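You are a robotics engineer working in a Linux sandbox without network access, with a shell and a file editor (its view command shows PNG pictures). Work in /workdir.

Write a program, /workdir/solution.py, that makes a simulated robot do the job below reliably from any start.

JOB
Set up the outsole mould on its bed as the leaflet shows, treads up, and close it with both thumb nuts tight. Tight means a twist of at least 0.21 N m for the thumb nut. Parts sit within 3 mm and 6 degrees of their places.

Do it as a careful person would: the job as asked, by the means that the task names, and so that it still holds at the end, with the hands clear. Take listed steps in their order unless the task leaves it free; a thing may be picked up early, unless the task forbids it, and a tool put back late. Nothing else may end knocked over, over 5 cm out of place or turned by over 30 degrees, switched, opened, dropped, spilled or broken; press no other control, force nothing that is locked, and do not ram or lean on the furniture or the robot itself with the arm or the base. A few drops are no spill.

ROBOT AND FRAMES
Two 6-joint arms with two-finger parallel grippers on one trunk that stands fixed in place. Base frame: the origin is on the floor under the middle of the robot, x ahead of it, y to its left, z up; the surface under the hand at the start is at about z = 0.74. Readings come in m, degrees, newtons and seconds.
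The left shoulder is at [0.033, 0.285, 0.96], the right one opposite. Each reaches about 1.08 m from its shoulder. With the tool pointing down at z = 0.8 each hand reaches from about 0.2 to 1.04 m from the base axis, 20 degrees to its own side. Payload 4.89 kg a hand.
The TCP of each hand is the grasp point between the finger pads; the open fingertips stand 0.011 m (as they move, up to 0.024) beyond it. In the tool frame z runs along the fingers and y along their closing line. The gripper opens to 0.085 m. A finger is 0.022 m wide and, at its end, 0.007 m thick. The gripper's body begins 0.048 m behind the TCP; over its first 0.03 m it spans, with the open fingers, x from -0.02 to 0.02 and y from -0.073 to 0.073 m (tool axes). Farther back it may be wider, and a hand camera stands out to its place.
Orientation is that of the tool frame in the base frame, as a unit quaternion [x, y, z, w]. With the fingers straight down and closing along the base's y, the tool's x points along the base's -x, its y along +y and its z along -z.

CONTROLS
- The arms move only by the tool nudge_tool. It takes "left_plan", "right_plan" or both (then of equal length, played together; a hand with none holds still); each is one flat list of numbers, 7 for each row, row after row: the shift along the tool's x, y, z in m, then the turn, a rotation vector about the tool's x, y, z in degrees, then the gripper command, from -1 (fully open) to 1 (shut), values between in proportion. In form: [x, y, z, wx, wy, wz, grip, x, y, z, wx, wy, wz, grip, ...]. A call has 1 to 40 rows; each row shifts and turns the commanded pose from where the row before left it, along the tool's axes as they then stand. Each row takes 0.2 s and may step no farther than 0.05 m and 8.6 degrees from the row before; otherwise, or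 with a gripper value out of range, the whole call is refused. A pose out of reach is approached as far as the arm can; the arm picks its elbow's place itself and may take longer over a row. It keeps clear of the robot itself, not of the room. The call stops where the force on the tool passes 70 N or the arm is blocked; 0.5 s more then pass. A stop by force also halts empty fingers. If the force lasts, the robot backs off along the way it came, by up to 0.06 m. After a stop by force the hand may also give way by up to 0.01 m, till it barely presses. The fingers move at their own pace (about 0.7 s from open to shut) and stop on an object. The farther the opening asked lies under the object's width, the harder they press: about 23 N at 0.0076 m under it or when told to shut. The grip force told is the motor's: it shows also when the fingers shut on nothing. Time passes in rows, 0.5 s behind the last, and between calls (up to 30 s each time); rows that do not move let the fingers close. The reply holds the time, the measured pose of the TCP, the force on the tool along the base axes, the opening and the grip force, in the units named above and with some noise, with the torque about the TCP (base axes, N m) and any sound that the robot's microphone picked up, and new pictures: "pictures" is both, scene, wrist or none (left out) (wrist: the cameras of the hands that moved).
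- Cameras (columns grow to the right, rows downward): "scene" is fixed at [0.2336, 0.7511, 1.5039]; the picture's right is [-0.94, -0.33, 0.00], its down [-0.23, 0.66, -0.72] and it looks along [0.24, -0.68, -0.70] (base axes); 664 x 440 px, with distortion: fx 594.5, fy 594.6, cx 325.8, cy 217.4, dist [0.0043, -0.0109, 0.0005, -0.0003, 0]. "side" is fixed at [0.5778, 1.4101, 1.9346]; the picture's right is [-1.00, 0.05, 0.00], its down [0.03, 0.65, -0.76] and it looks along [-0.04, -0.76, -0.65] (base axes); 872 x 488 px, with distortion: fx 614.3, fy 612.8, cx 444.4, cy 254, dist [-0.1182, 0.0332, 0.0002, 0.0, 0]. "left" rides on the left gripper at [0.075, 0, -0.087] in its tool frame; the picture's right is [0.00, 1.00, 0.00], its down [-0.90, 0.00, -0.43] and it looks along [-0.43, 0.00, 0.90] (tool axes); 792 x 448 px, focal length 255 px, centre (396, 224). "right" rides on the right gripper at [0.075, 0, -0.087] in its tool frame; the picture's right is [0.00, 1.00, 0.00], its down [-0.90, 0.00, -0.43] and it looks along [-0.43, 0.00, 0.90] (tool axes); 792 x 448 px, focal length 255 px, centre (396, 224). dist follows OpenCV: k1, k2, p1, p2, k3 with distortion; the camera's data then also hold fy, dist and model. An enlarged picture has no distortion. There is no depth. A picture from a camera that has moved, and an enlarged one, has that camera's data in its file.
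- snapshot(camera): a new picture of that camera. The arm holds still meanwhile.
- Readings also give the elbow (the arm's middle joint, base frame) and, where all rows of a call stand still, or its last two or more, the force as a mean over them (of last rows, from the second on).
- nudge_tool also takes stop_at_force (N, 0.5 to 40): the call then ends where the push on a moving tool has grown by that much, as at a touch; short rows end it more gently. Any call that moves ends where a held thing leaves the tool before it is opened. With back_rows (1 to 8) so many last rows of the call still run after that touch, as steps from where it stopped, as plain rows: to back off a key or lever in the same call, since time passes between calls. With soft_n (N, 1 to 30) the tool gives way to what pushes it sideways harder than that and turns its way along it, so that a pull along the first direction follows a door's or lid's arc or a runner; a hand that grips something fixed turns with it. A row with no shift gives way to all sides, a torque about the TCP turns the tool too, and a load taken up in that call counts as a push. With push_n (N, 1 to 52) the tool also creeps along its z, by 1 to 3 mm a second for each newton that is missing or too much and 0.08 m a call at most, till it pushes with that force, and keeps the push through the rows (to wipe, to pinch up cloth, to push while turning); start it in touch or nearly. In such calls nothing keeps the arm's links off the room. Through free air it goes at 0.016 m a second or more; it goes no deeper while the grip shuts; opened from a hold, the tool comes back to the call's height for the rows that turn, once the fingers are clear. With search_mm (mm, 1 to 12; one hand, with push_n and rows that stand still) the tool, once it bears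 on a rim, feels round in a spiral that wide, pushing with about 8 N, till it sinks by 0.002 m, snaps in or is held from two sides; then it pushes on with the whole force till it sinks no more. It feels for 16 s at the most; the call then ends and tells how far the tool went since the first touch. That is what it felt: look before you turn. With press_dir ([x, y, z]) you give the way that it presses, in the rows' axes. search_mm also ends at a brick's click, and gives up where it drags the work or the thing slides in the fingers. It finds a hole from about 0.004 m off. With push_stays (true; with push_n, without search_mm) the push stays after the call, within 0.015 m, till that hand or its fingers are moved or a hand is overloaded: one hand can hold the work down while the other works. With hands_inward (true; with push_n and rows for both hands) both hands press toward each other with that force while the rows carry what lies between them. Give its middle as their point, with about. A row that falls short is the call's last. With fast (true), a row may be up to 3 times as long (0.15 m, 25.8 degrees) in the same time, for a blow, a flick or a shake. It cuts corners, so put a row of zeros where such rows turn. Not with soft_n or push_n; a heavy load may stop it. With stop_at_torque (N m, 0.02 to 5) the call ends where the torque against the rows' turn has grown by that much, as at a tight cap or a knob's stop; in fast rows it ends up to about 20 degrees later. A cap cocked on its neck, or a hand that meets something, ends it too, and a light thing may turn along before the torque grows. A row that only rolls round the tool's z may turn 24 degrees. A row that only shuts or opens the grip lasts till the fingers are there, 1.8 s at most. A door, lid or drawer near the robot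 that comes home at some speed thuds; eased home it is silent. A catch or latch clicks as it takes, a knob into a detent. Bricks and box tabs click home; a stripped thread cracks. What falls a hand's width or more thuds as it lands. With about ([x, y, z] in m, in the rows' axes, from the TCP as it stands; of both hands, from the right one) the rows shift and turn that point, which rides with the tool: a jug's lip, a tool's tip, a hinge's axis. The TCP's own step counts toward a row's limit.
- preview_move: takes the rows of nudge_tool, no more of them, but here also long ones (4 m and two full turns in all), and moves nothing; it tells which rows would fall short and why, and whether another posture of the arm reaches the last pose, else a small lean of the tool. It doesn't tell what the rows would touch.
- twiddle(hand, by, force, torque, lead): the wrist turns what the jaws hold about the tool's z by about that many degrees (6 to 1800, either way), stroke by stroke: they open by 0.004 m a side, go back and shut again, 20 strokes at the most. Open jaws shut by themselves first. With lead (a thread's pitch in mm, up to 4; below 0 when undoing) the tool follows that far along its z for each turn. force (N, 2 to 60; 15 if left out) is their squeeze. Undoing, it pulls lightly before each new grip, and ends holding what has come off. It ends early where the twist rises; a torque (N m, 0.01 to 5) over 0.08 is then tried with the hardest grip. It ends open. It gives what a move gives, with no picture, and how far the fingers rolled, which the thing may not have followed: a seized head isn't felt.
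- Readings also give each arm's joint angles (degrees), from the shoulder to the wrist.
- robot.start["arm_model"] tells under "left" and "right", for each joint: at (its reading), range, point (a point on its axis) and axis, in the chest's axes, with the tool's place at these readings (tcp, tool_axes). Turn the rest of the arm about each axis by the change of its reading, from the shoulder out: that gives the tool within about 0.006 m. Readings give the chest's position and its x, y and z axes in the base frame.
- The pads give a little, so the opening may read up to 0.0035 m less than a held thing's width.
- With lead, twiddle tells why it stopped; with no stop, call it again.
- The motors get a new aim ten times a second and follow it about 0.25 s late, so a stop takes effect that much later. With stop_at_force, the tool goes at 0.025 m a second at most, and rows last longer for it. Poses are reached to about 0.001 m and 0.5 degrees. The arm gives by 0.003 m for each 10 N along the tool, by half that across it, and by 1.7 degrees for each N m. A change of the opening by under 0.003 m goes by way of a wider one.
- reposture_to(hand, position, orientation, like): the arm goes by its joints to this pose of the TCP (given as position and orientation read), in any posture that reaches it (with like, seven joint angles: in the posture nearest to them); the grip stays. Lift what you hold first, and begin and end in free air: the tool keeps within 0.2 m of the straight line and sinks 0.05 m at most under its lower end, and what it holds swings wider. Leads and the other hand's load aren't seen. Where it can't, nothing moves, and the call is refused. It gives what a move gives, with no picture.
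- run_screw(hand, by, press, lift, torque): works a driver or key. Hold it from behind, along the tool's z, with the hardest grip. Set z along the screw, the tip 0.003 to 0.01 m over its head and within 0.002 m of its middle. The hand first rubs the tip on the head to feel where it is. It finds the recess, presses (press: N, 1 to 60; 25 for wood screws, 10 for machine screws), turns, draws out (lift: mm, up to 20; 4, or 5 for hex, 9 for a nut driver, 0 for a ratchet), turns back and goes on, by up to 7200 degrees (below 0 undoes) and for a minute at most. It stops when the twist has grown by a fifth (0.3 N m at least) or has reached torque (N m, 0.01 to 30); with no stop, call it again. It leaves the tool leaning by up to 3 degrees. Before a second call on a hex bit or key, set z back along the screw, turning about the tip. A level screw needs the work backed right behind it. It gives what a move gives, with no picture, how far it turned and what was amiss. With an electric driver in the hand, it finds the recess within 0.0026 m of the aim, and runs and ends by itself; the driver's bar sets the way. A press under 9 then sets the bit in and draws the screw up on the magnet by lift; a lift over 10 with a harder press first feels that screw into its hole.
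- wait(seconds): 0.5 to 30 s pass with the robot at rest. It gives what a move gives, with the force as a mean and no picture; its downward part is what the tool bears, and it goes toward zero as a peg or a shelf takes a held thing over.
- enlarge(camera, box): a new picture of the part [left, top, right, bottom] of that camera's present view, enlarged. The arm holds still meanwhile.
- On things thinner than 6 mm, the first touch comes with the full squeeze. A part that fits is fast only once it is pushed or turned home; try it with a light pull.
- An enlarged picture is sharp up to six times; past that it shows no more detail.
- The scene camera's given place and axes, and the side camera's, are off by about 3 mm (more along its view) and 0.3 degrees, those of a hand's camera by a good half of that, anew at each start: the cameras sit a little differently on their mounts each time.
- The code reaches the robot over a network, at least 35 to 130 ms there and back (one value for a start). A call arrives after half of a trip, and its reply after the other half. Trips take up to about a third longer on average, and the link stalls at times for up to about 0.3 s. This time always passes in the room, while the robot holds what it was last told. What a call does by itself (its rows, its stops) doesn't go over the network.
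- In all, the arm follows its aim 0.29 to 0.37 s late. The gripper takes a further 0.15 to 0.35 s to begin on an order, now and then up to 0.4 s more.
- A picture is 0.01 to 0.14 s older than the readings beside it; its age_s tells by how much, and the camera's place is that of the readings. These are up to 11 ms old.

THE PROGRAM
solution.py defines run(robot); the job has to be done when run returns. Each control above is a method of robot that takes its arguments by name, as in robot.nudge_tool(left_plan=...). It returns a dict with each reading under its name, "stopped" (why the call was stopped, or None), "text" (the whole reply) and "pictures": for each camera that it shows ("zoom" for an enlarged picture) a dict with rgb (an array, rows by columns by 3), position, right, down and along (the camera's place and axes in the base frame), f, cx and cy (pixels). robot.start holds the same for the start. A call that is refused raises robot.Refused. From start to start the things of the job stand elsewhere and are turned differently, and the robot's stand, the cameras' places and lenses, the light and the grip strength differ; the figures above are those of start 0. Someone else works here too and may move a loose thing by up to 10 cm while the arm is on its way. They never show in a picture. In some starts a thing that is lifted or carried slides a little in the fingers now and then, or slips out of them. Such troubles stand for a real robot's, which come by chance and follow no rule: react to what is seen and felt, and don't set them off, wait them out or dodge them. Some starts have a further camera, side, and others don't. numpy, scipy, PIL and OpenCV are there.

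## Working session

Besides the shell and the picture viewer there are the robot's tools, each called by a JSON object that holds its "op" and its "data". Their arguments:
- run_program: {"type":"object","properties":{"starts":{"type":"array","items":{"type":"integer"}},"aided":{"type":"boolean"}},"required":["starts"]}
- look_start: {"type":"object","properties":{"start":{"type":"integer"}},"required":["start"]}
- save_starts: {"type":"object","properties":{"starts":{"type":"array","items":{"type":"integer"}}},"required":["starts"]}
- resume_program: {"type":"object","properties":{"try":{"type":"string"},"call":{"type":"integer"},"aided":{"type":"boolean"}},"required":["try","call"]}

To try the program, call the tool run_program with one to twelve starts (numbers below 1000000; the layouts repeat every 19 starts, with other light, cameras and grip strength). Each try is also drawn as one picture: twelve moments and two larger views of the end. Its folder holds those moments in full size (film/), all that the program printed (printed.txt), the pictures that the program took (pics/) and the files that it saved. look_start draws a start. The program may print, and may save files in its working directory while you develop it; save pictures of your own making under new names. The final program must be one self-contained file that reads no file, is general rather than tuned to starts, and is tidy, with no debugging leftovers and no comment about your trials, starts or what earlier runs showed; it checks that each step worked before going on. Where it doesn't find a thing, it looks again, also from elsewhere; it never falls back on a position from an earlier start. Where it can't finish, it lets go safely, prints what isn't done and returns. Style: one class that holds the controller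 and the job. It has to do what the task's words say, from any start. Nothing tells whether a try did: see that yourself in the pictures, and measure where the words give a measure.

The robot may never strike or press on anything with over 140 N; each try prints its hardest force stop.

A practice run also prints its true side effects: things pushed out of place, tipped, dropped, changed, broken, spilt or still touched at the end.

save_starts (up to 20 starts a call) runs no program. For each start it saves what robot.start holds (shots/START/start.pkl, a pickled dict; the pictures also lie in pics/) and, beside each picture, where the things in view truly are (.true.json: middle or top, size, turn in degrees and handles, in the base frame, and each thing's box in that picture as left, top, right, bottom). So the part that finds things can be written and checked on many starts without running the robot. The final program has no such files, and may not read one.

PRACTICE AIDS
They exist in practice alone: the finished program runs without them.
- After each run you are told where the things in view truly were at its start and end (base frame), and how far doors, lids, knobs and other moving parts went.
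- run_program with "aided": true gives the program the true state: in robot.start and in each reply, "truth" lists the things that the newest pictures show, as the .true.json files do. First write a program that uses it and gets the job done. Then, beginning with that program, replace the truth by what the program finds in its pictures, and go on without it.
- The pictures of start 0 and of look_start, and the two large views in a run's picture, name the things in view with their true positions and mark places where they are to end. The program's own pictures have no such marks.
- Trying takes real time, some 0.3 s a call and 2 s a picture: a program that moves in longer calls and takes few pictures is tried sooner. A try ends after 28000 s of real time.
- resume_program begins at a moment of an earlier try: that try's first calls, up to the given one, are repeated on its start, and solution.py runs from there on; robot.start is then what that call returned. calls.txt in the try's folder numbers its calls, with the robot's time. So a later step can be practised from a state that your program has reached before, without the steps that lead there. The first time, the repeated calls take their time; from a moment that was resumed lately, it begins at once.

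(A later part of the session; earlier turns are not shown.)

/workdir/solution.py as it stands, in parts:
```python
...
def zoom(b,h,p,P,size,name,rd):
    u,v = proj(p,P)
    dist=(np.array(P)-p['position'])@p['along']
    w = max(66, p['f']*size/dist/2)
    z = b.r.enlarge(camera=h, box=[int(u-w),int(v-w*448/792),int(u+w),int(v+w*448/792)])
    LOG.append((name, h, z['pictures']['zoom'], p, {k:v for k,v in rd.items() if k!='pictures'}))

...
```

View /tmp/a.png

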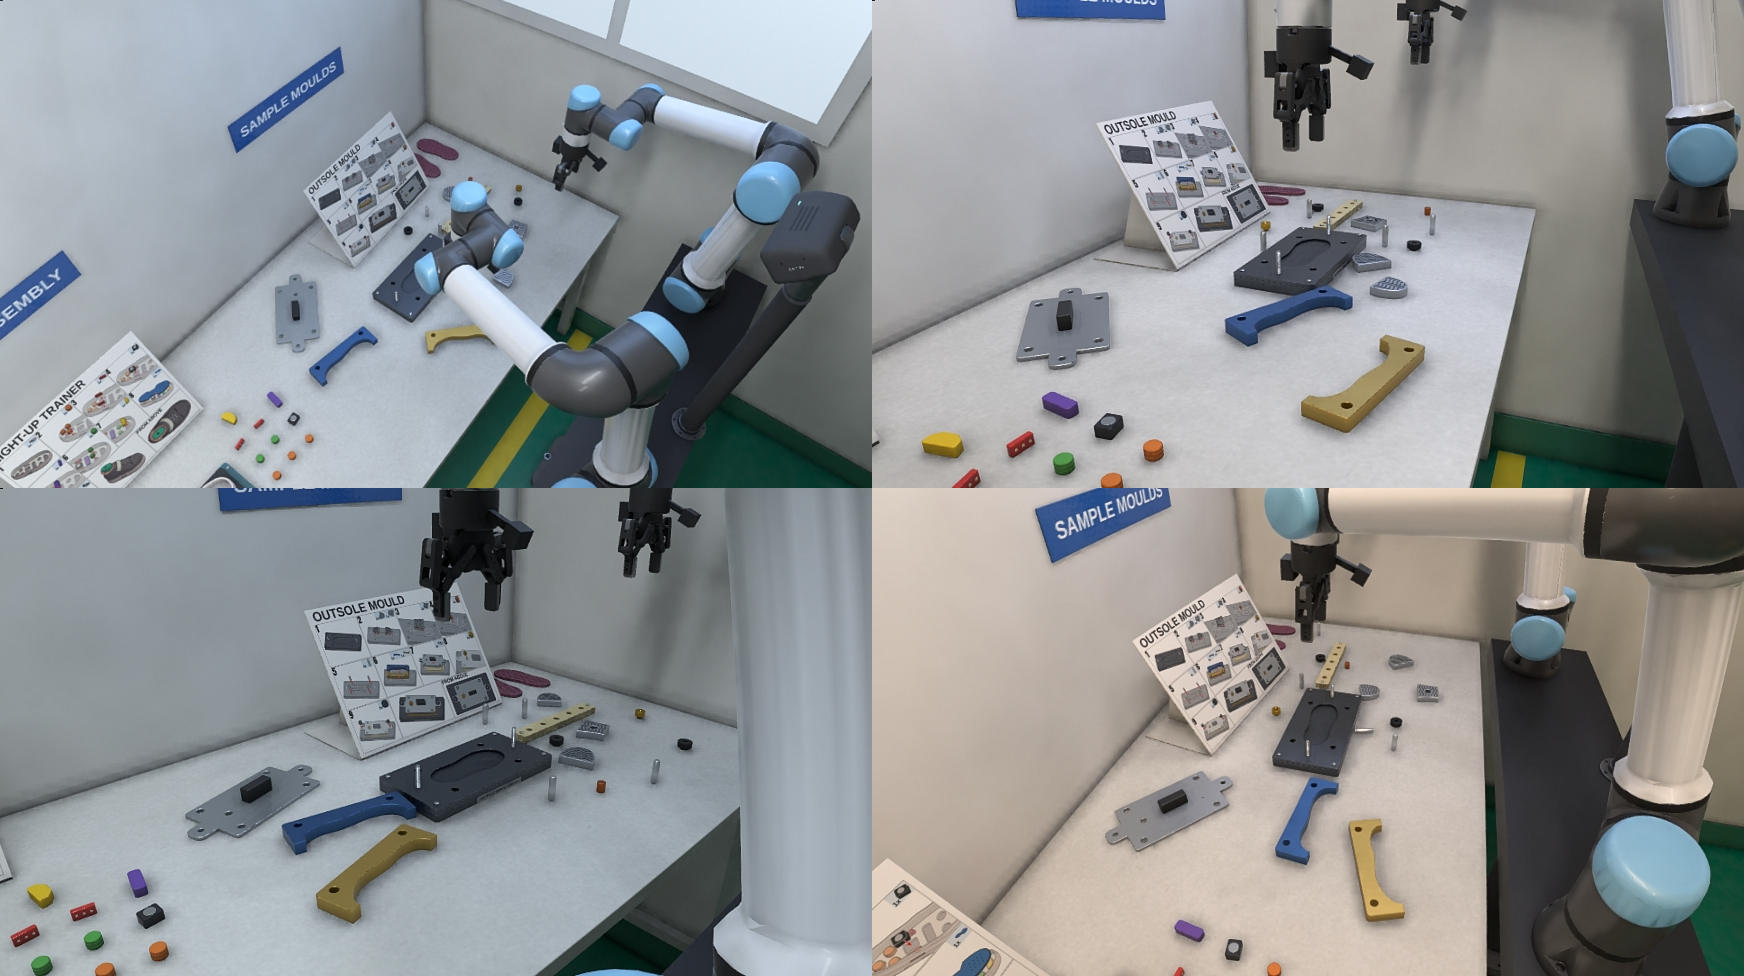

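```bash
cd /workdir; python3 - <<'EOF'
s=open('solution.py').read()
s=s.replace("    z = b.r.enlarge(camera=h","    u=np.clip(u,w,792-w); v=np.clip(v,w*448/792,448-w*448/792)\n    z = b.r.enlarge(camera=h")
open('solution.py','w').write(s)
EOF
```

```text
(no output)
```

{"op": "run_program", "data": {"starts": [0]}}

```text
start 0: the program ran to its end; ended at 180 s after 130 calls; force stops 0; side effects: none; picture: runs/006_start0/film.png
truly, at the start (base frame, m): heel tread insert middle [0.383, -0.089, 0.748], turned -128.0 degrees; arch tread insert middle [0.529, -0.299, 0.748], turned -95.0 degrees; toe tread insert middle [0.374, -0.45, 0.748], turned -14.0 degrees; size button middle [0.719, -0.097, 0.75], turned 171.0 degrees; guide pin middle [0.484, -0.039, 0.763], turned 42.0 degrees; guide pin middle [0.665, -0.321, 0.763], turned 28.0 degrees; guide pin middle [0.68, -0.379, 0.763], turned 44.0 degrees; guide pin middle [0.734, -0.25, 0.763], turned -146.0 degrees; side ring middle [0.352, 0.132, 0.75], turned 139.0 degrees; side ring middle [0.59, 0.26, 0.75], turned -120.0 degrees; mould lid middle [0.789, 0.319, 0.757], turned 103.0 degrees; sprue bush middle [0.418, -0.199, 0.749], turned 7.0 degrees; thumb nut middle [0.682, -0.191, 0.748], turned -12.0 degrees; thumb nut middle [0.448, -0.265, 0.748], turned 47.0 degrees; trial outsole middle [0.866, -0.389, 0.744], turned -4.0 degrees; leaflet middle [0.879, -0.07, 0.873], turned -90.0 degrees
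truly, at the end (base frame, m): heel tread insert middle [0.383, -0.089, 0.748], turned -128.0 degrees; arch tread insert middle [0.529, -0.299, 0.748], turned -95.0 degrees; toe tread insert middle [0.374, -0.45, 0.748], turned -14.0 degrees; size button middle [0.719, -0.097, 0.75], turned 171.0 degrees; guide pin middle [0.484, -0.039, 0.763], turned 42.0 degrees; guide pin middle [0.665, -0.321, 0.763], turned 28.0 degrees; guide pin middle [0.68, -0.379, 0.763], turned 44.0 degrees; guide pin middle [0.734, -0.25, 0.763], turned -146.0 degrees; side ring middle [0.352, 0.132, 0.75], turned 139.0 degrees; side ring middle [0.59, 0.26, 0.75], turned -120.0 degrees; mould lid middle [0.789, 0.319, 0.757], turned 103.0 degrees; sprue bush middle [0.418, -0.199, 0.749], turned 7.0 degrees; thumb nut middle [0.682, -0.191, 0.748], turned -12.0 degrees; thumb nut middle [0.448, -0.265, 0.748], turned 47.0 degrees; heel pod middle [0.495, 0.58, 0.747], turned -90.0 degrees; light module middle [0.565, 0.565, 0.747], turned -82.0 degrees
-1 0.0847 [0.4498, 0.36, 0.751] [-0.2, 0.8, 0.4] stopped in row 28 (left hand): the force on the tool changed by as much as was asked; the commanded pose now lies on the row's line, as far along as the tool got 147.9
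    [0.4498, 0.36, 0.751] [0.2, 0.9, 0.7]
-0.5 0.064 [0.4494, 0.3598, 0.7579] [-0.3, -0.7, 0.7] stopped in row 20 (left hand): the force on the tool changed by as much as was asked; the commanded pose now lies on the row's line, as far along as the tool got 156.5
    [0.4494, 0.3598, 0.7579] [0.9, -0.8, 0.4]
0 0.0427 [0.4505, 0.3602, 0.762] [-0.2, 0.1, -0.4] stopped in row 16 (left hand): the force on the tool changed by as much as was asked; the commanded pose now lies on the row's line, as far along as the tool got 164.3
    [0.4505, 0.3602, 0.762] [-0.3, 0.6, 1.0]
0.5 0.0207 [0.4491, 0.36, 0.7642] [0.5, 0.0, -0.8] stopped in row 13 (left hand): the force on the tool changed by as much as was asked; the commanded pose now lies on the row's line, as far along as the tool got 171.7
    [0.4491, 0.36, 0.7642] [0.0, -0.1, -0.2]
1 0.0 [0.4504, 0.36, 0.7639] [-0.5, 0.5, 0.1] stopped in row 13 (left hand): the force on the tool changed by as much as was asked; the commanded pose now lies on the row's line, as far along as the tool got 179.1
    [0.4504, 0.36, 0.7639] [0.1, -0.4, -0.1]
time_s: 180.2
left_position: [0.4504, 0.36, 0.7639]
left_orientation: [-0.001, 1.0, 0.0, -0.002]
left_contact_force: [0.1, -0.4, -0.1]
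left_mean force: [-0.1, -0.15, 0.28]
left_torque: [0.02, 0.02, 0.02]
left_width: 0.0
left_gripper_force: 19.0
left_joint angles: [-11.1, 16.5, 0.0, 140.7, 157.0, 90.0, -11.0]
left_elbow: [0.1807, 0.4392, 1.3676]
right_position: [0.5501, -0.3003, 0.9506]
right_orientation: [-0.002, 1.0, -0.002, 0.0]
right_contact_force: [-0.4, -0.7, -0.1]
right_mean force: [0.25, -0.01, -0.22]
right_torque: [-0.02, -0.03, 0.03]
right_width: 0.0854
right_gripper_force: 0.1
right_joint angles: [-1.6, 5.9, 0.0, 113.1, 119.1, 90.2, -1.8]
right_elbow: [0.1037, -0.4128, 1.3839]
chest position: [0.0, 0.0, 0.9599]
chest axes: [[1.0, 0.0, 0.0], [0.0, 1.0, 0.0], [0.0, 0.0, 1.0]]
```

```bash
cd /workdir; python3 -c "
import pickle,numpy as np,glob
from PIL import Image, ImageDraw
from scipy.spatial.transform import Rotation as Rot
np.set_printoptions(precision=2,suppress=True,linewidth=200)
L=pickle.load(open(sorted(glob.glob('runs/*/close.pkl'))[-1],'rb'))
for n,h,z,p,r in L[::2]:
    Rc=np.array([p['right'],p['down'],p['along']]).T
    Rt=Rot.from_quat(r[h+'_orientation'])
    print(n,h,1000*Rc.T@(np.array(r[h+'_position'])-p['position']), 1000*(z['position']-p['position']), (Rt.inv()*Rot.from_matrix(Rc)).as_euler('zxy',degrees=True))
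H=[(z,r) for n,h,z,p,r in L if n=='hand']
M=Image.new('RGB',(792*2,448*2))
for k,(z,r) in enumerate(H[:4]): M.paste(Image.fromarray(z['rgb']).rotate(180),((k%2)*792,(k//2)*448))
M.save('/tmp/a.png')
"
```

```text
bed right [ -0.28  30.38 111.07] [0. 0. 0.] [ 90.06  -0.03 -25.55]
bed right [  0.15  30.48 111.27] [0. 0. 0.] [ 90.03  -0.06 -25.39]
bed right [  0.07  30.17 111.12] [0.1 0.  0. ] [ 89.97  -0.06 -25.33]
bed right [ -0.17  30.27 111.31] [ 0.  -0.1  0. ] [ 90.15  -0.07 -25.47]
bed right [  0.02  30.32 111.34] [0. 0. 0.] [ 89.92   0.01 -25.58]
bed right [  0.05  30.01 111.08] [0. 0. 0.] [ 89.99   0.09 -25.48]
bed right [ -0.02  29.89 111.41] [0. 0. 0.] [ 89.91   0.09 -25.46]
bed right [ -0.34  29.84 110.94] [0. 0. 0.] [ 89.92   0.08 -25.52]
heel right [ -0.21  30.41 111.31] [0. 0. 0.] [ 89.94  -0.04 -25.49]
toe right [ -0.07  30.36 110.96] [0. 0. 0.] [ 90.     0.07 -25.54]
bed left [  0.42  28.98 111.71] [0. 0. 0.] [ 89.96  -0.08 -25.53]
bed left [  0.63  30.08 111.98] [0. 0. 0.] [ 90.02   0.01 -25.64]
bed left [  0.49  30.32 111.84] [0. 0. 0.] [ 89.88  -0.04 -25.55]
bed left [  0.38  29.35 111.58] [0. 0. 0.] [ 90.08  -0.04 -25.61]
bed left [ -0.49  29.28 111.47] [0.1 0.  0. ] [ 89.97  -0.02 -25.49]
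bed left [ -0.78  30.12 111.76] [0. 0. 0.] [ 89.96   0.02 -25.31]
bed left [ -0.23  30.67 112.07] [0. 0. 0.] [ 89.97   0.04 -25.5 ]
bed left [ -0.74  29.32 111.24] [0. 0. 0.] [ 89.94  -0.11 -25.4 ]
blue left [  0.11  29.24 111.7 ] [0. 0. 0.] [ 90.01  -0.01 -25.5 ]
lid left [  0.59  29.49 111.78] [0.  0.1 0. ] [ 89.99  -0.1  -25.63]
hand right [ -0.48  29.87 111.27] [0. 0. 0.] [ 90.    -0.05 -25.5 ]
hand right [ -0.48  29.89 111.17] [ 0.  -0.1  0. ] [ 89.99  -0.05 -25.5 ]
```

View /tmp/a.png

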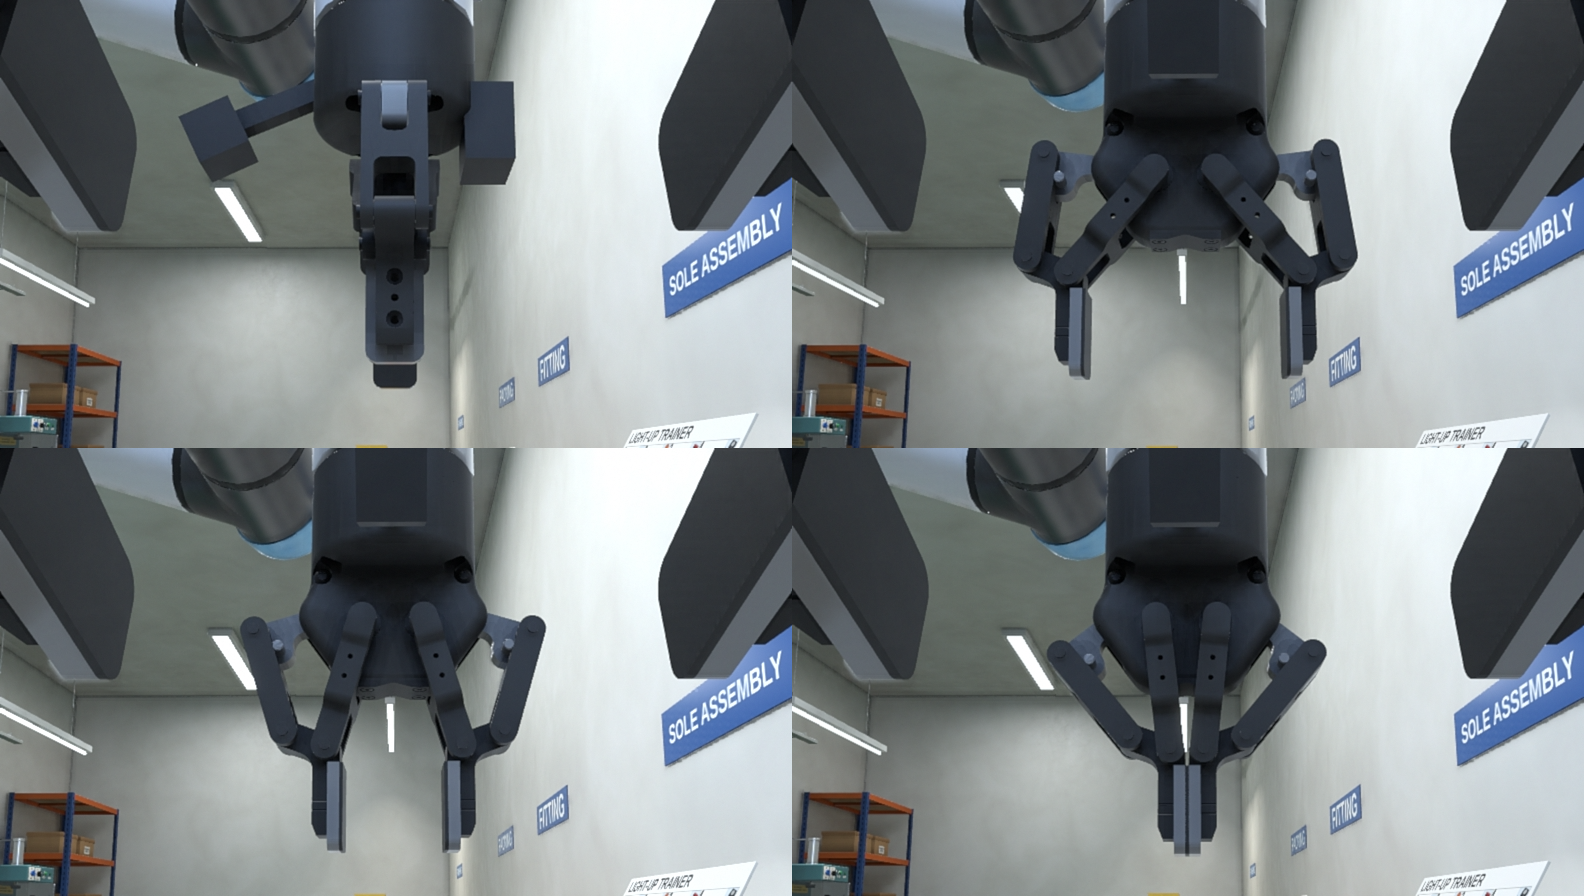

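```bash
cd /workdir; cat > dev/vis0.py <<'EOF'
import numpy as np, cv2, pickle
from scipy.spatial.transform import Rotation as Rot
from scipy.ndimage import map_coordinates
np.set_printoptions(precision=2,suppress=True,linewidth=200)
class V:
    def __init__(s,p,h=None):
        s.rgb=p['rgb']; s.h=h
        s.p0=np.array(p['position']); R=np.array([p['right'],p['down'],p['along']]).T
        s.R0=Rot.from_matrix(R).as_matrix(); s.f=p['f']; s.c=np.array([p['cx']-.5,p['cy']-.5]); s.set(np.zeros(6))
        s.g=cv2.GaussianBlur(s.rgb.astype(np.float32),(0,0),0.8)
    def set(s,e):
        s.p=s.p0+s.R0@e[:3]; s.R=s.R0@Rot.from_rotvec(e[3:6]).as_matrix()
    def proj(s,P):
        d=(P-s.p)@s.R
        return d[...,:2]/d[...,2:]*s.f+s.c
    def plane(s,uv,z):
        uv=np.asarray(uv,float)
        d=np.concatenate([(uv-s.c)/s.f,np.ones(uv.shape[:-1]+(1,))],-1)@s.R.T
        return s.p+d*((z-s.p[2])/d[...,2:])
    def ortho(s,c,yaw,w,h,res):
        a=np.radians(yaw); ex=np.array([np.cos(a),np.sin(a),0]); ey=np.array([-np.sin(a),np.cos(a),0])
        X,Y=np.meshgrid(np.arange(-w/2,w/2+1e-9,res),np.arange(h/2,-h/2-1e-9,-res))
        uv=s.proj(np.array(c)+X[...,None]*ex+Y[...,None]*ey).astype(np.float32)
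        return cv2.remap(s.rgb,uv[...,0],uv[...,1],cv2.INTER_LINEAR)
def grid(im,w,h,res,step=0.01):
    im=im.copy()
    for x in np.arange(-np.floor(w/2/step)*step,w/2,step):
        for y in np.arange(-np.floor(h/2/step)*step,h/2,step):
            cv2.circle(im,(int(round((x+w/2)/res)),int(round((h/2-y)/res))),1,(255,0,0) if (round(x/step)%5 or round(y/step)%5) else (0,255,0),-1)
    return im
def save(im,f='/tmp/a.png'): cv2.imwrite(f,im[...,::-1])
EOF
cat > dev/m1.py <<'EOF'
from vis0 import *
L=pickle.load(open('../runs/006_start0/close.pkl','rb'))
B=[V(z,h) for n,h,z,p,r in L if n=='bed']
ims=[]
for z in (0.764,):
  for ks in ((0,1),(12,13)):
    a=np.maximum(B[ks[0]].ortho([0.577,0,z],-90,0.33,0.19,0.00025),B[ks[1]].ortho([0.577,0,z],-90,0.33,0.19,0.00025))
    ims.append(grid(a,0.33,0.19,0.00025))
save(np.vstack(ims))
EOF
cd dev; python3 m1.py
```

```text
(no output)
```

View /tmp/a.png

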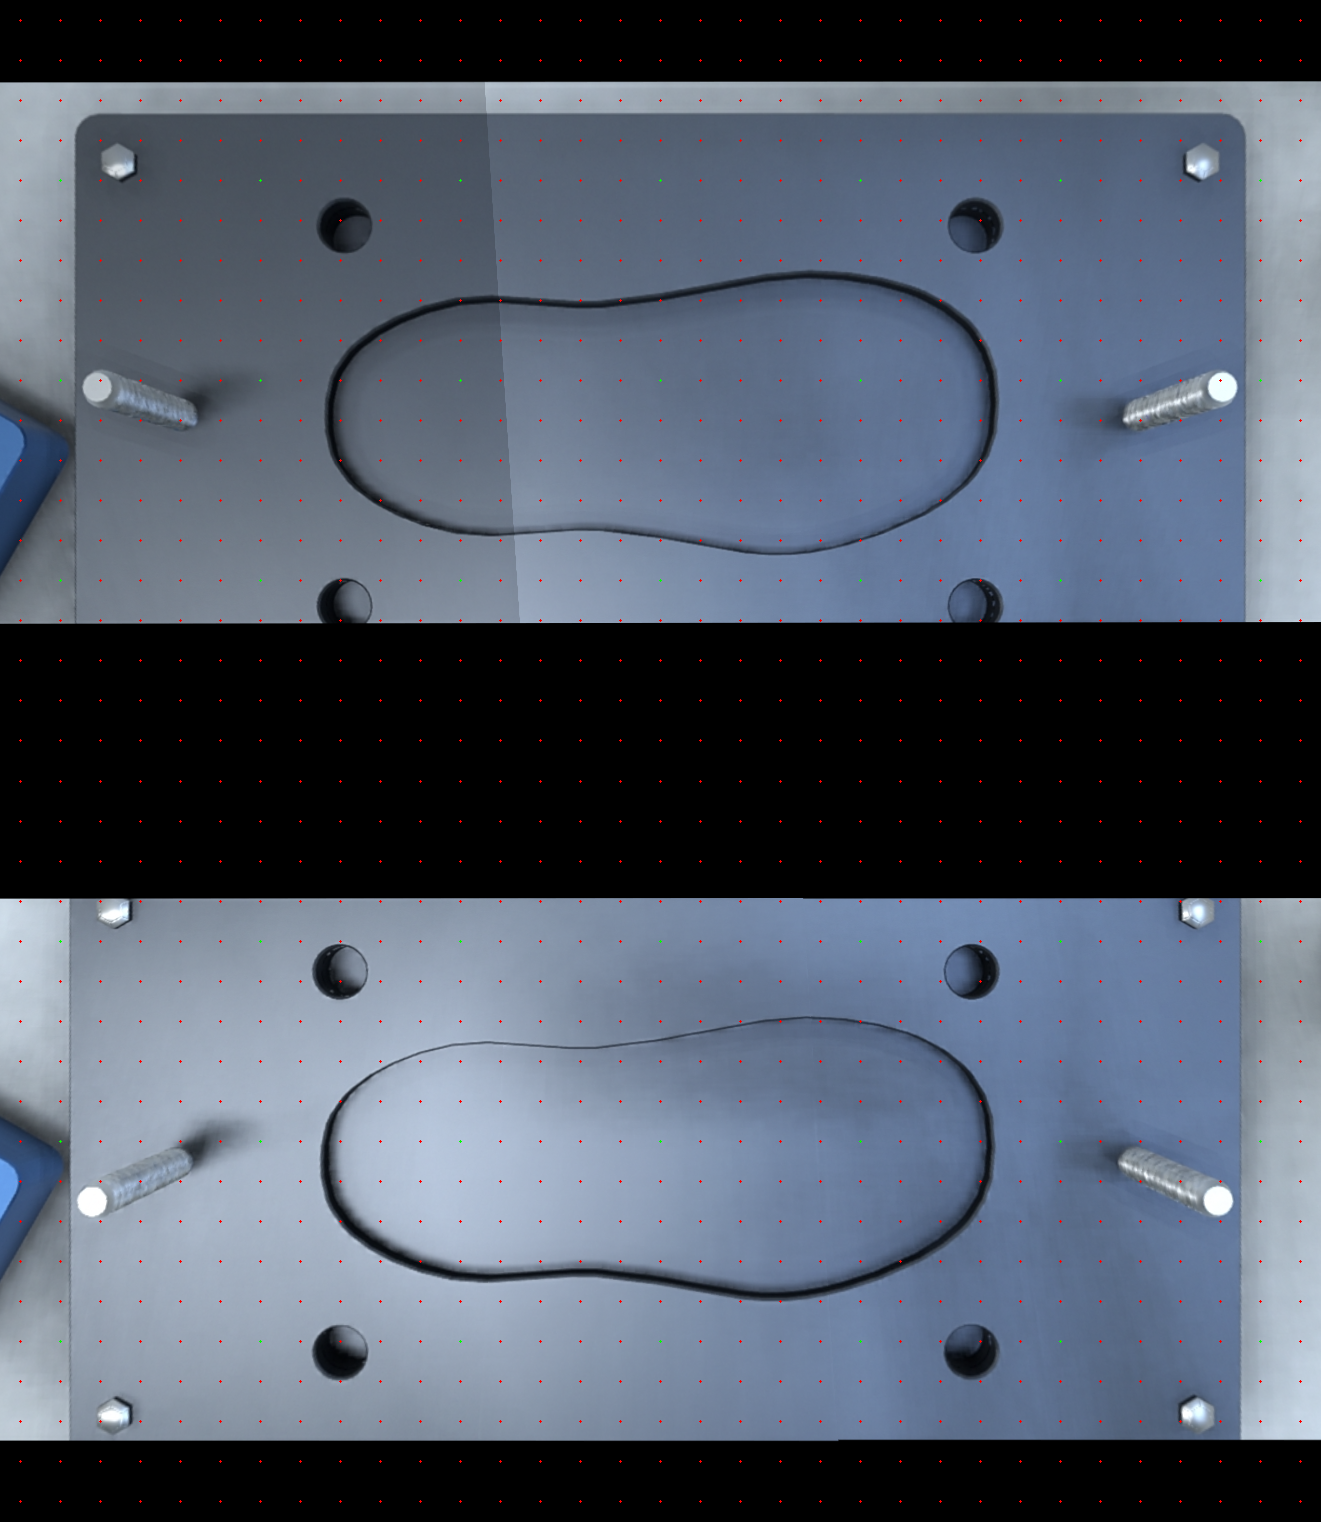

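```bash
cd /workdir/dev; cat >> vis0.py <<'EOF'
def circ(c,r,z,n=32):
    a=np.arange(n)*2*np.pi/n
    N=np.c_[np.cos(a),np.sin(a),0*a]
    return np.array([c[0],c[1],z])+r*N, N
def search(v,P,N,rng,sign=0,ext=False):
    """edge points along projected normals; returns ok, uv, n2, strength"""
    T=np.cross([0,0,1.],N)
    u=v.proj(P); t=v.proj(P+T*1e-4)-u; t/=np.linalg.norm(t,axis=1)[:,None]
    n=np.c_[t[:,1],-t[:,0]]; m=v.proj(P+N*1e-4)-u; n*=np.sign((n*m).sum(1))[:,None]
    s=np.arange(-rng-1,rng+1.01,0.5)
    prof=0
    for o in (-1,0,1):
        q=(u[:,None]+s[None,:,None]*n[:,None]+o*t[:,None]).astype(np.float32)
        prof=prof+cv2.remap(v.g,q[...,0],q[...,1],cv2.INTER_LINEAR)/3
    d=prof[:,2:]-prof[:,:-2]
    d=np.linalg.norm(d,axis=2)/1.73 if sign==0 else sign*d.mean(2)
    i=d[:,1:-1].argmax(1)+1; k=np.arange(len(i))
    a,b,c=d[k,i-1],d[k,i],d[k,i+1]
    off=s[i+1]+0.5*np.clip((a-c)/(2*(a-2*b+c)-1e-6),-1,1)
    ok=(b>=a)&(b>=c)&(b>2.5)&(u[:,0]>rng+3)&(u[:,0]<789-rng)&(u[:,1]>rng+3)&(u[:,1]<445-rng)
    return ok,u+off[:,None]*n,n,b
EOF
cat > m2.py <<'EOF'
from vis0 import *
from scipy.optimize import least_squares
L=pickle.load(open('../runs/006_start0/close.pkl','rb'))
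B=[V(z,h) for n,h,z,p,r in L if n=='bed']
names='x y yaw z hl hw dx dy r sx sz sr'.split()
x=np.r_[570,0.5,-90,763,146.5,75.5,79,47.6,6.8,119,42,3.2,np.zeros(12),0,0,0]
def model(x):
    g=dict(zip(names,x)); P=[];N=[];S=[];K=[]
    for sx in(-1,1):
        for sy in(-1,1):
            p,n=circ((sx*g['dx'],sy*g['dy']),g['r'],0);P+=[p];N+=[n];S+=[1]*len(p);K+=[0]*len(p)
        p,n=circ((sx*g['sx'],0),g['sr'],g['sz'],16);P+=[p];N+=[n];S+=[-1]*len(p);K+=[1]*len(p)
        t=np.linspace(-60,60,20);P+=[np.c_[0*t+sx*g['hl'],t,0*t]];N+=[np.tile([sx,0,0],(20,1))];S+=[1]*20;K+=[2]*20
        t=np.linspace(-130,130,40);P+=[np.c_[t,0*t+sx*g['hw'],0*t]];N+=[np.tile([0,sx,0],(40,1))];S+=[1]*40;K+=[2]*40
    R=Rot.from_euler('z',g['yaw'],degrees=True)
    return (R.apply(np.vstack(P))+[g['x'],g['y'],g['z']])/1000,R.apply(np.vstack(N)),np.array(S),np.array(K)
def setcam(x):
    for v in B:
        e=x[12:18] if v.h=='right' else x[18:24]
        v.set(np.r_[e[:3]/1000,np.radians(e[3:])])
        if v.h=='left': v.p=v.p+x[24:27]/1000
for rng in (14,10,6,4,3,2,2,2):
    setcam(x);P,N,S,K=model(x);obs=[]
    for v in B:
        o1=search(v,P,N,rng,1);o2=search(v,P,N,rng,-1)
        ok,uv,n,b=[np.where((S>0).reshape((-1,)+(1,)*(a.ndim-1)),a,c) for a,c in zip(o1,o2)]
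        facing=((v.p-P)*N).sum(1)>0
        ok&=~((K==2)&facing)
        obs.append((ok,uv,n))
    def res(x,split=False):
        setcam(x);P,N,S,K=model(x)
        r=[((v.proj(P[ok])-uv[ok])*n[ok]).sum(1) for v,(ok,uv,n) in zip(B,obs)]
        return r if split else np.r_[np.concatenate(r),x[12:27]*0.05]
    x=least_squares(res,x,loss='cauchy',f_scale=max(0.4,rng/5)).x
    print(rng,dict(zip(names,x.round(2).tolist())),x[12:18],x[18:24],x[24:],np.median(np.abs(res(x))))
P,N,S,K=model(x)
for v,(ok,uv,n),r in zip(B,obs,res(x,True)):
    m=ok&(K!=1); rr=((v.proj(P[m])-uv[m])*n[m]).sum(1)
    A=np.stack([((v.proj(P[m]+e)-v.proj(P[m]))*n[m]).sum(1) for e in np.eye(3)[:2]*1e-3],1)
    s=least_squares(lambda d:rr+A@d,[0,0],loss='cauchy',f_scale=0.4).x
    print(v.h,ok.sum(),np.median(np.abs(r)).round(2),s)
np.save('x0.npy',x)
EOF
python3 m2.py
```

```text
14 {'x': 569.74, 'y': 0.63, 'yaw': -89.8, 'z': 764.84, 'hl': 150.64, 'hw': 78.0, 'dx': 81.04, 'dy': 48.82, 'r': 6.87, 'sx': 122.48, 'sz': 42.29, 'sr': 2.83} [-0.42  4.39 -7.29  0.05  0.22 -0.11] [-1.12  2.12 -4.92 -0.08  0.14 -0.23] [-0.88  0.47 -0.55] 0.4717081219207798
10 {'x': 569.75, 'y': 0.61, 'yaw': -89.77, 'z': 764.9, 'hl': 150.2, 'hw': 77.76, 'dx': 80.82, 'dy': 48.7, 'r': 7.01, 'sx': 122.21, 'sz': 42.03, 'sr': 3.16} [-0.35  4.16 -6.59  0.04  0.21 -0.14] [-1.17  1.88 -4.14 -0.09  0.16 -0.26] [-0.88  0.49 -0.53] 0.358845356623098
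6 {'x': 569.76, 'y': 0.61, 'yaw': -89.77, 'z': 764.96, 'hl': 149.99, 'hw': 77.63, 'dx': 80.71, 'dy': 48.63, 'r': 7.02, 'sx': 122.07, 'sz': 41.9, 'sr': 3.15} [-0.33  4.07 -6.27  0.04  0.21 -0.14] [-1.19  1.78 -3.8  -0.1   0.16 -0.26] [-0.88  0.49 -0.52] 0.3448704204701186
4 {'x': 569.77, 'y': 0.6, 'yaw': -89.77, 'z': 764.99, 'hl': 149.93, 'hw': 77.59, 'dx': 80.69, 'dy': 48.62, 'r': 7.03, 'sx': 122.05, 'sz': 41.84, 'sr': 3.15} [-0.32  4.02 -6.22  0.03  0.21 -0.14] [-1.2   1.75 -3.74 -0.1   0.17 -0.26] [-0.88  0.49 -0.54] 0.338275854800066
3 {'x': 569.8, 'y': 0.59, 'yaw': -89.78, 'z': 764.98, 'hl': 149.27, 'hw': 77.24, 'dx': 80.33, 'dy': 48.41, 'r': 7.0, 'sx': 121.51, 'sz': 41.64, 'sr': 3.14} [-0.3   3.64 -5.02  0.02  0.21 -0.13] [-1.21  1.43 -2.57 -0.1   0.17 -0.25] [-0.87  0.49 -0.57] 0.3374374565326905
2 {'x': 569.86, 'y': 0.59, 'yaw': -89.8, 'z': 764.92, 'hl': 148.29, 'hw': 76.73, 'dx': 79.8, 'dy': 48.09, 'r': 6.96, 'sx': 120.71, 'sz': 41.35, 'sr': 3.12} [-0.29  3.05 -3.22  0.01  0.2  -0.12] [-1.23  1.   -0.85 -0.09  0.17 -0.23] [-0.87  0.49 -0.67] 0.32915564100896877
2 {'x': 569.87, 'y': 0.58, 'yaw': -89.79, 'z': 764.92, 'hl': 148.19, 'hw': 76.67, 'dx': 79.75, 'dy': 48.06, 'r': 6.95, 'sx': 120.63, 'sz': 41.31, 'sr': 3.11} [-0.3   2.99 -3.04  0.    0.2  -0.13] [-1.23  0.95 -0.66 -0.09  0.17 -0.24] [-0.87  0.49 -0.67] 0.32851050063676923
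2 {'x': 569.86, 'y': 0.58, 'yaw': -89.78, 'z': 764.93, 'hl': 148.26, 'hw': 76.71, 'dx': 79.79, 'dy': 48.08, 'r': 6.96, 'sx': 120.69, 'sz': 41.34, 'sr': 3.12} [-0.3   3.05 -3.18  0.01  0.21 -0.13] [-1.24  0.99 -0.79 -0.09  0.17 -0.24] [-0.87  0.49 -0.66] 0.3263695125227084
right 111 0.28 [0.03 0.13]
right 111 0.22 [0.1  0.04]
right 123 0.22 [-0.02 -0.08]
right 133 0.32 [-0.1  -0.02]
right 143 0.42 [0.15 0.2 ]
right 135 0.22 [ 0.08 -0.01]
right 122 0.63 [-0.22  0.  ]
right 101 0.56 [ 0.04 -0.17]
right 131 0.21 [ 0.   -0.05]
right 134 0.16 [-0.01 -0.05]
right 133 0.27 [-0.03  0.16]
right 141 0.25 [0.09 0.02]
right 100 0.2 [ 0.03 -0.04]
right 98 0.27 [0.04 0.09]
right 152 0.67 [-0.3   0.04]
right 131 1.02 [-0.39  0.64]
left 113 0.33 [ 0.08 -0.08]
left 111 0.45 [0.18 0.04]
left 112 0.46 [-0.18  0.14]
left 139 0.39 [-0.15 -0.07]
left 134 0.21 [0.08 0.09]
left 135 0.23 [0.01 0.08]
left 108 0.52 [-0.11 -0.1 ]
left 110 0.62 [-0.08  0.25]
left 138 0.28 [-0.03  0.11]
left 129 0.27 [-0.1  -0.06]
left 140 0.21 [ 0.02 -0.14]
left 132 0.24 [ 0.07 -0.05]
left 95 0.33 [0.03 0.19]
left 95 0.25 [0.01 0.11]
left 127 0.68 [0.06 0.16]
left 127 0.22 [ 0.08 -0.08]
```

```bash
cd /workdir/dev; cat > m3.py <<'EOF'
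from vis0 import *
L=pickle.load(open('../runs/006_start0/close.pkl','rb'))
for hh in ('left','right'):
    A=[];b=[];seen=set();pos=[]
    for n,h,z,p,r in L:
        if h!=hh or r['time_s'] in seen: continue
        seen.add(r['time_s'])
        v=V(p); A.append(np.c_[v.R0,np.eye(3)]); b.append(1000*(np.array(r[h+'_position'])-v.p0)); pos.append(r[h+'_joint angles'])
    s=np.linalg.lstsq(np.vstack(A),np.concatenate(b),rcond=None)[0]
    print(hh,s)
    for a,bb,q in zip(A,b,pos): print(bb-a@s,q)
t=np.radians(25.5); Rc=np.array([[0,1,0],[-np.cos(t),0,-np.sin(t)],[-np.sin(t),0,np.cos(t)]]).T
print(Rc.T@[-75,0,87.0])
EOF
python3 m3.py
```

```text
left [  0.01  30.12 111.15  -0.69   0.35  -0.71]
[-0.1   0.06 -0.28] [26.5, 29.4, 0.0, 82.1, 111.5, 90.0, 26.5]
[ 0.18 -0.   -0.12] [12.6, 27.6, 0.0, 88.9, 110.3, 70.6, 71.4]
[ 0.03 -0.18  0.17] [26.2, 23.8, 0.0, 90.7, 114.5, 89.9, 146.4]
[ 0.3  -0.14 -0.13] [36.8, 24.7, 0.0, 94.2, 126.8, 108.0, 65.4]
[-0.05 -0.06  0.06] [28.7, 30.0, 0.0, 81.2, 111.2, 90.1, -31.3]
[-0.02 -0.    0.1 ] [42.0, 34.4, 0.0, 78.5, 108.5, 110.1, -77.2]
[-0.2  -0.11  0.12] [28.6, 24.3, 0.0, 90.1, 114.6, 90.1, -151.1]
[-0.05  0.16  0.08] [17.7, 20.4, 0.0, 99.9, 126.2, 71.7, -71.6]
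[0.02 0.15 0.08] [7.8, 29.9, 0.0, 84.8, 95.5, 97.5, -21.0]
[-0.12  0.04 -0.1 ] [8.9, -1.6, 0.0, 128.6, 115.7, 72.9, 56.1]
[0.01 0.09 0.03] [-4.1, 57.8, 0.0, 37.5, 74.9, 86.8, 8.4]
right [ -0.15  30.13 111.15   0.2   -0.03  -0.1 ]
[-0.02 -0.09  0.29] [26.5, 29.4, 0.0, 82.2, 111.6, 90.0, 26.4]
[ 0.25 -0.13  0.02] [12.6, 27.7, 0.0, 88.7, 109.9, 70.7, 71.5]
[-0.02 -0.09  0.15] [26.2, 23.7, 0.0, 90.9, 114.7, 89.9, 146.1]
[-0.03 -0.09  0.08] [36.7, 24.6, 0.0, 94.3, 126.9, 107.9, 65.3]
[-0.21  0.33  0.01] [28.6, 29.8, 0.0, 81.7, 111.7, 89.9, -31.3]
[-0.31 -0.18  0.16] [41.9, 34.2, 0.0, 78.9, 108.9, 109.9, -77.5]
[-0.09 -0.09 -0.24] [28.6, 24.4, 0.0, 89.9, 114.3, 90.2, -151.4]
[-0.01 -0.31  0.04] [17.5, 20.2, 0.0, 100.3, 126.8, 71.4, -71.6]
[-0.   -0.2  -0.03] [15.3, 13.3, 0.0, 121.3, 121.9, 73.7, 51.3]
[-0.1  -0.09 -0.17] [-2.3, 24.9, 0.0, 101.7, 106.4, 89.2, 2.5]
[-0.21  0.26  0.31] [-7.4, -2.3, 0.0, 143.3, 138.7, 110.3, -83.1]
[ 0.01 -0.05  0.02] [-21.4, 6.2, 0.0, 128.2, 115.1, 97.7, -20.2]
[ 0.23  0.19 -0.13] [6.1, 25.2, 0.0, 118.2, 164.0, 16.8, -68.4]
[ 0.13  0.19 -0.13] [6.1, 25.2, 0.0, 118.2, 164.0, 16.8, -68.5]
[ 0.12  0.19 -0.13] [6.1, 25.2, 0.0, 118.2, 164.0, 16.8, -68.5]
[ 0.13  0.09 -0.13] [6.1, 25.2, 0.0, 118.2, 164.0, 16.8, -68.5]
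[ 0.13  0.09 -0.13] [6.1, 25.2, 0.0, 118.2, 164.0, 16.8, -68.5]
[  0.    30.24 110.81]
```

```bash
cd /workdir/dev; python3 - <<'EOF'
s=open('m2.py').read()
s=s.replace("names=","""import sys
for v,r in zip(B,[r for n,h,z,p,r in L if n=='bed']):
    if sys.argv[1]=='b': v.p0=np.array(r[v.h+'_position'])-v.R0@[0,0.03013,0.11115]
    if sys.argv[1]=='c':
        t=np.radians(25.5); Rc=np.array([[0,1,0],[-np.cos(t),0,-np.sin(t)],[-np.sin(t),0,np.cos(t)]]).T
        v.R0=Rot.from_quat(r[v.h+'_orientation']).as_matrix()@Rc
        v.p0=np.array(r[v.h+'_position'])-v.R0@[0,0.03013,0.11115]
names=""",1).replace("x[12:27]*0.05]","x[12:27]*0.05,(x[6]-80)*1000]").replace("for rng in (14,10,6,4,3,2,2,2)","x=np.load('x0.npy')\nfor rng in (4,3,2,2)").replace("    print(v.h,ok.sum(),np.median(np.abs(r)).round(2),s)","    print(s,end='')").replace("np.save('x0.npy',x)","np.save('x'+sys.argv[1]+'.npy',x)")
open('m2b.py','w').write(s)
EOF
for m in a b c; do python3 m2b.py $m | tail -2; echo; done
```

```text
2 {'x': 569.84, 'y': 0.59, 'yaw': -89.79, 'z': 764.92, 'hl': 148.65, 'hw': 76.92, 'dx': 80.0, 'dy': 48.21, 'r': 6.98, 'sx': 121.01, 'sz': 41.45, 'sr': 3.13} [-0.3   3.23 -3.87  0.    0.2  -0.12] [-1.23  1.18 -1.49 -0.09  0.17 -0.24] [-0.87  0.49 -0.67] 0.32640160980020605
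[0.03 0.13][0.1  0.04][-0.01 -0.08][-0.1  -0.02][0.14 0.2 ][ 0.09 -0.02][-0.22 -0.  ][ 0.04 -0.17][ 0.   -0.06][-0.01 -0.05][-0.03  0.16][0.09 0.01][ 0.03 -0.04][0.03 0.09][-0.31  0.05][-0.39  0.64][ 0.08 -0.09][0.18 0.04][-0.18  0.14][-0.15 -0.07][0.08 0.08][0.01 0.08][-0.11 -0.1 ][-0.08  0.24][-0.04  0.11][-0.09 -0.06][ 0.02 -0.14][ 0.07 -0.05][0.03 0.19][0.01 0.12][0.06 0.16][ 0.08 -0.08]
2 {'x': 569.95, 'y': 0.5, 'yaw': -89.87, 'z': 764.56, 'hl': 148.59, 'hw': 76.92, 'dx': 80.0, 'dy': 48.18, 'r': 6.97, 'sx': 120.88, 'sz': 41.64, 'sr': 3.11} [-0.25  3.27 -3.43  0.06  0.17 -0.03] [-0.96  1.05 -1.35 -0.11  0.1  -0.17] [-0.06  0.1  -0.18] 0.33136557040789316
[ 0.07 -0.12][ 0.18 -0.06][ 0.11 -0.04][ 0.02 -0.  ][0.01 0.29][-0.02  0.06][-0.28  0.06][ 0.08 -0.21][-0.05  0.24][-0.04  0.13][-0.02 -0.07][ 0.02 -0.19][0.13 0.19][0.19 0.06][-0.11 -0.11][-0.18  0.34][-0.04  0.15][0.01 0.04][0.   0.26][ 0.   -0.04][ 0.06 -0.07][-0.    0.06][ 0.15 -0.1 ][0.18 0.11][-0.14  0.04][-0.19 -0.07][ 0.06 -0.1 ][ 0.09 -0.03][-0.2  0.1][-0.22  0.09][0.06 0.08][0.1  0.05]
2 {'x': 569.72, 'y': 0.24, 'yaw': -90.25, 'z': 764.42, 'hl': 148.61, 'hw': 76.92, 'dx': 80.0, 'dy': 48.19, 'r': 6.96, 'sx': 120.97, 'sz': 41.59, 'sr': 3.1} [-0.24  3.21 -3.41  0.09  0.06  0.33] [-1.01  0.63 -1.22 -0.18  0.01  0.16] [-0.17  0.02 -0.03] 0.382822594722099
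[ 0.05 -0.05][0.05 0.06][ 0.18 -0.04][ 0.05 -0.07][-0.17  0.2 ][-0.06  0.09][-0.2 -0. ][-0.11 -0.27][-0.24  0.23][-0.08  0.17][ 0.1  -0.03][ 0.1  -0.07][0.27 0.02][ 0.55 -0.06][-0.24  0.02][-0.43  0.54][-0.04  0.16][0.09 0.11][-0.03 -0.04][-0.13 -0.22][ 0.07 -0.03][0.19 0.1 ][ 0.32 -0.24][0.09 0.  ][0.02 0.17][-0.04  0.1 ][-0.   -0.28][ 0.   -0.42][-0.08  0.07][-0.15  0.12][-0.03 -0.74][ 0.08 -0.08]
```

```bash
cd /workdir/dev; cat > m4.py <<'EOF'
from vis0 import *
L=pickle.load(open('../runs/006_start0/close.pkl','rb'))
x=np.load('xb.npy')
def mk(n,k=0):
    n,h,z,p,r=[l for l in L if l[0]==n][k]
    v=V(z,h); v.p0=np.array(r[h+'_position'])-v.R0@[0,0.03013,0.11115]
    e=x[12:18] if h=='right' else x[18:24]
    v.set(np.r_[e[:3]/1000,np.radians(e[3:])]); return v
if __name__=='__main__':
    res=0.0002
    a=grid(mk('blue').ortho([0.59,0.26,0.76],-120,0.29,0.07,res),0.29,0.07,res)
    b=grid(mk('yellow').ortho([0.352,0.132,0.76],139,0.29,0.07,res),0.29,0.07,res)
    c=grid(mk('lid').ortho([0.789,0.319,0.747],103,0.29,0.13,res),0.29,0.13,res)
    save(np.vstack([a,b,c]))
    res=0.00015
    ims=[grid(mk(n,k).ortho(P,yaw,0.07,0.08,res),0.07,0.08,res) for n,k,P,yaw in (('heel',0,[0.383,-0.089,0.755],-128),('arch',0,[0.529,-0.299,0.755],-95),('toe',1,[0.374,-0.45,0.755],-14))]
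    save(np.hstack(ims),'/tmp/b.png')
EOF
python3 m4.py
```

```text
(no output)
```

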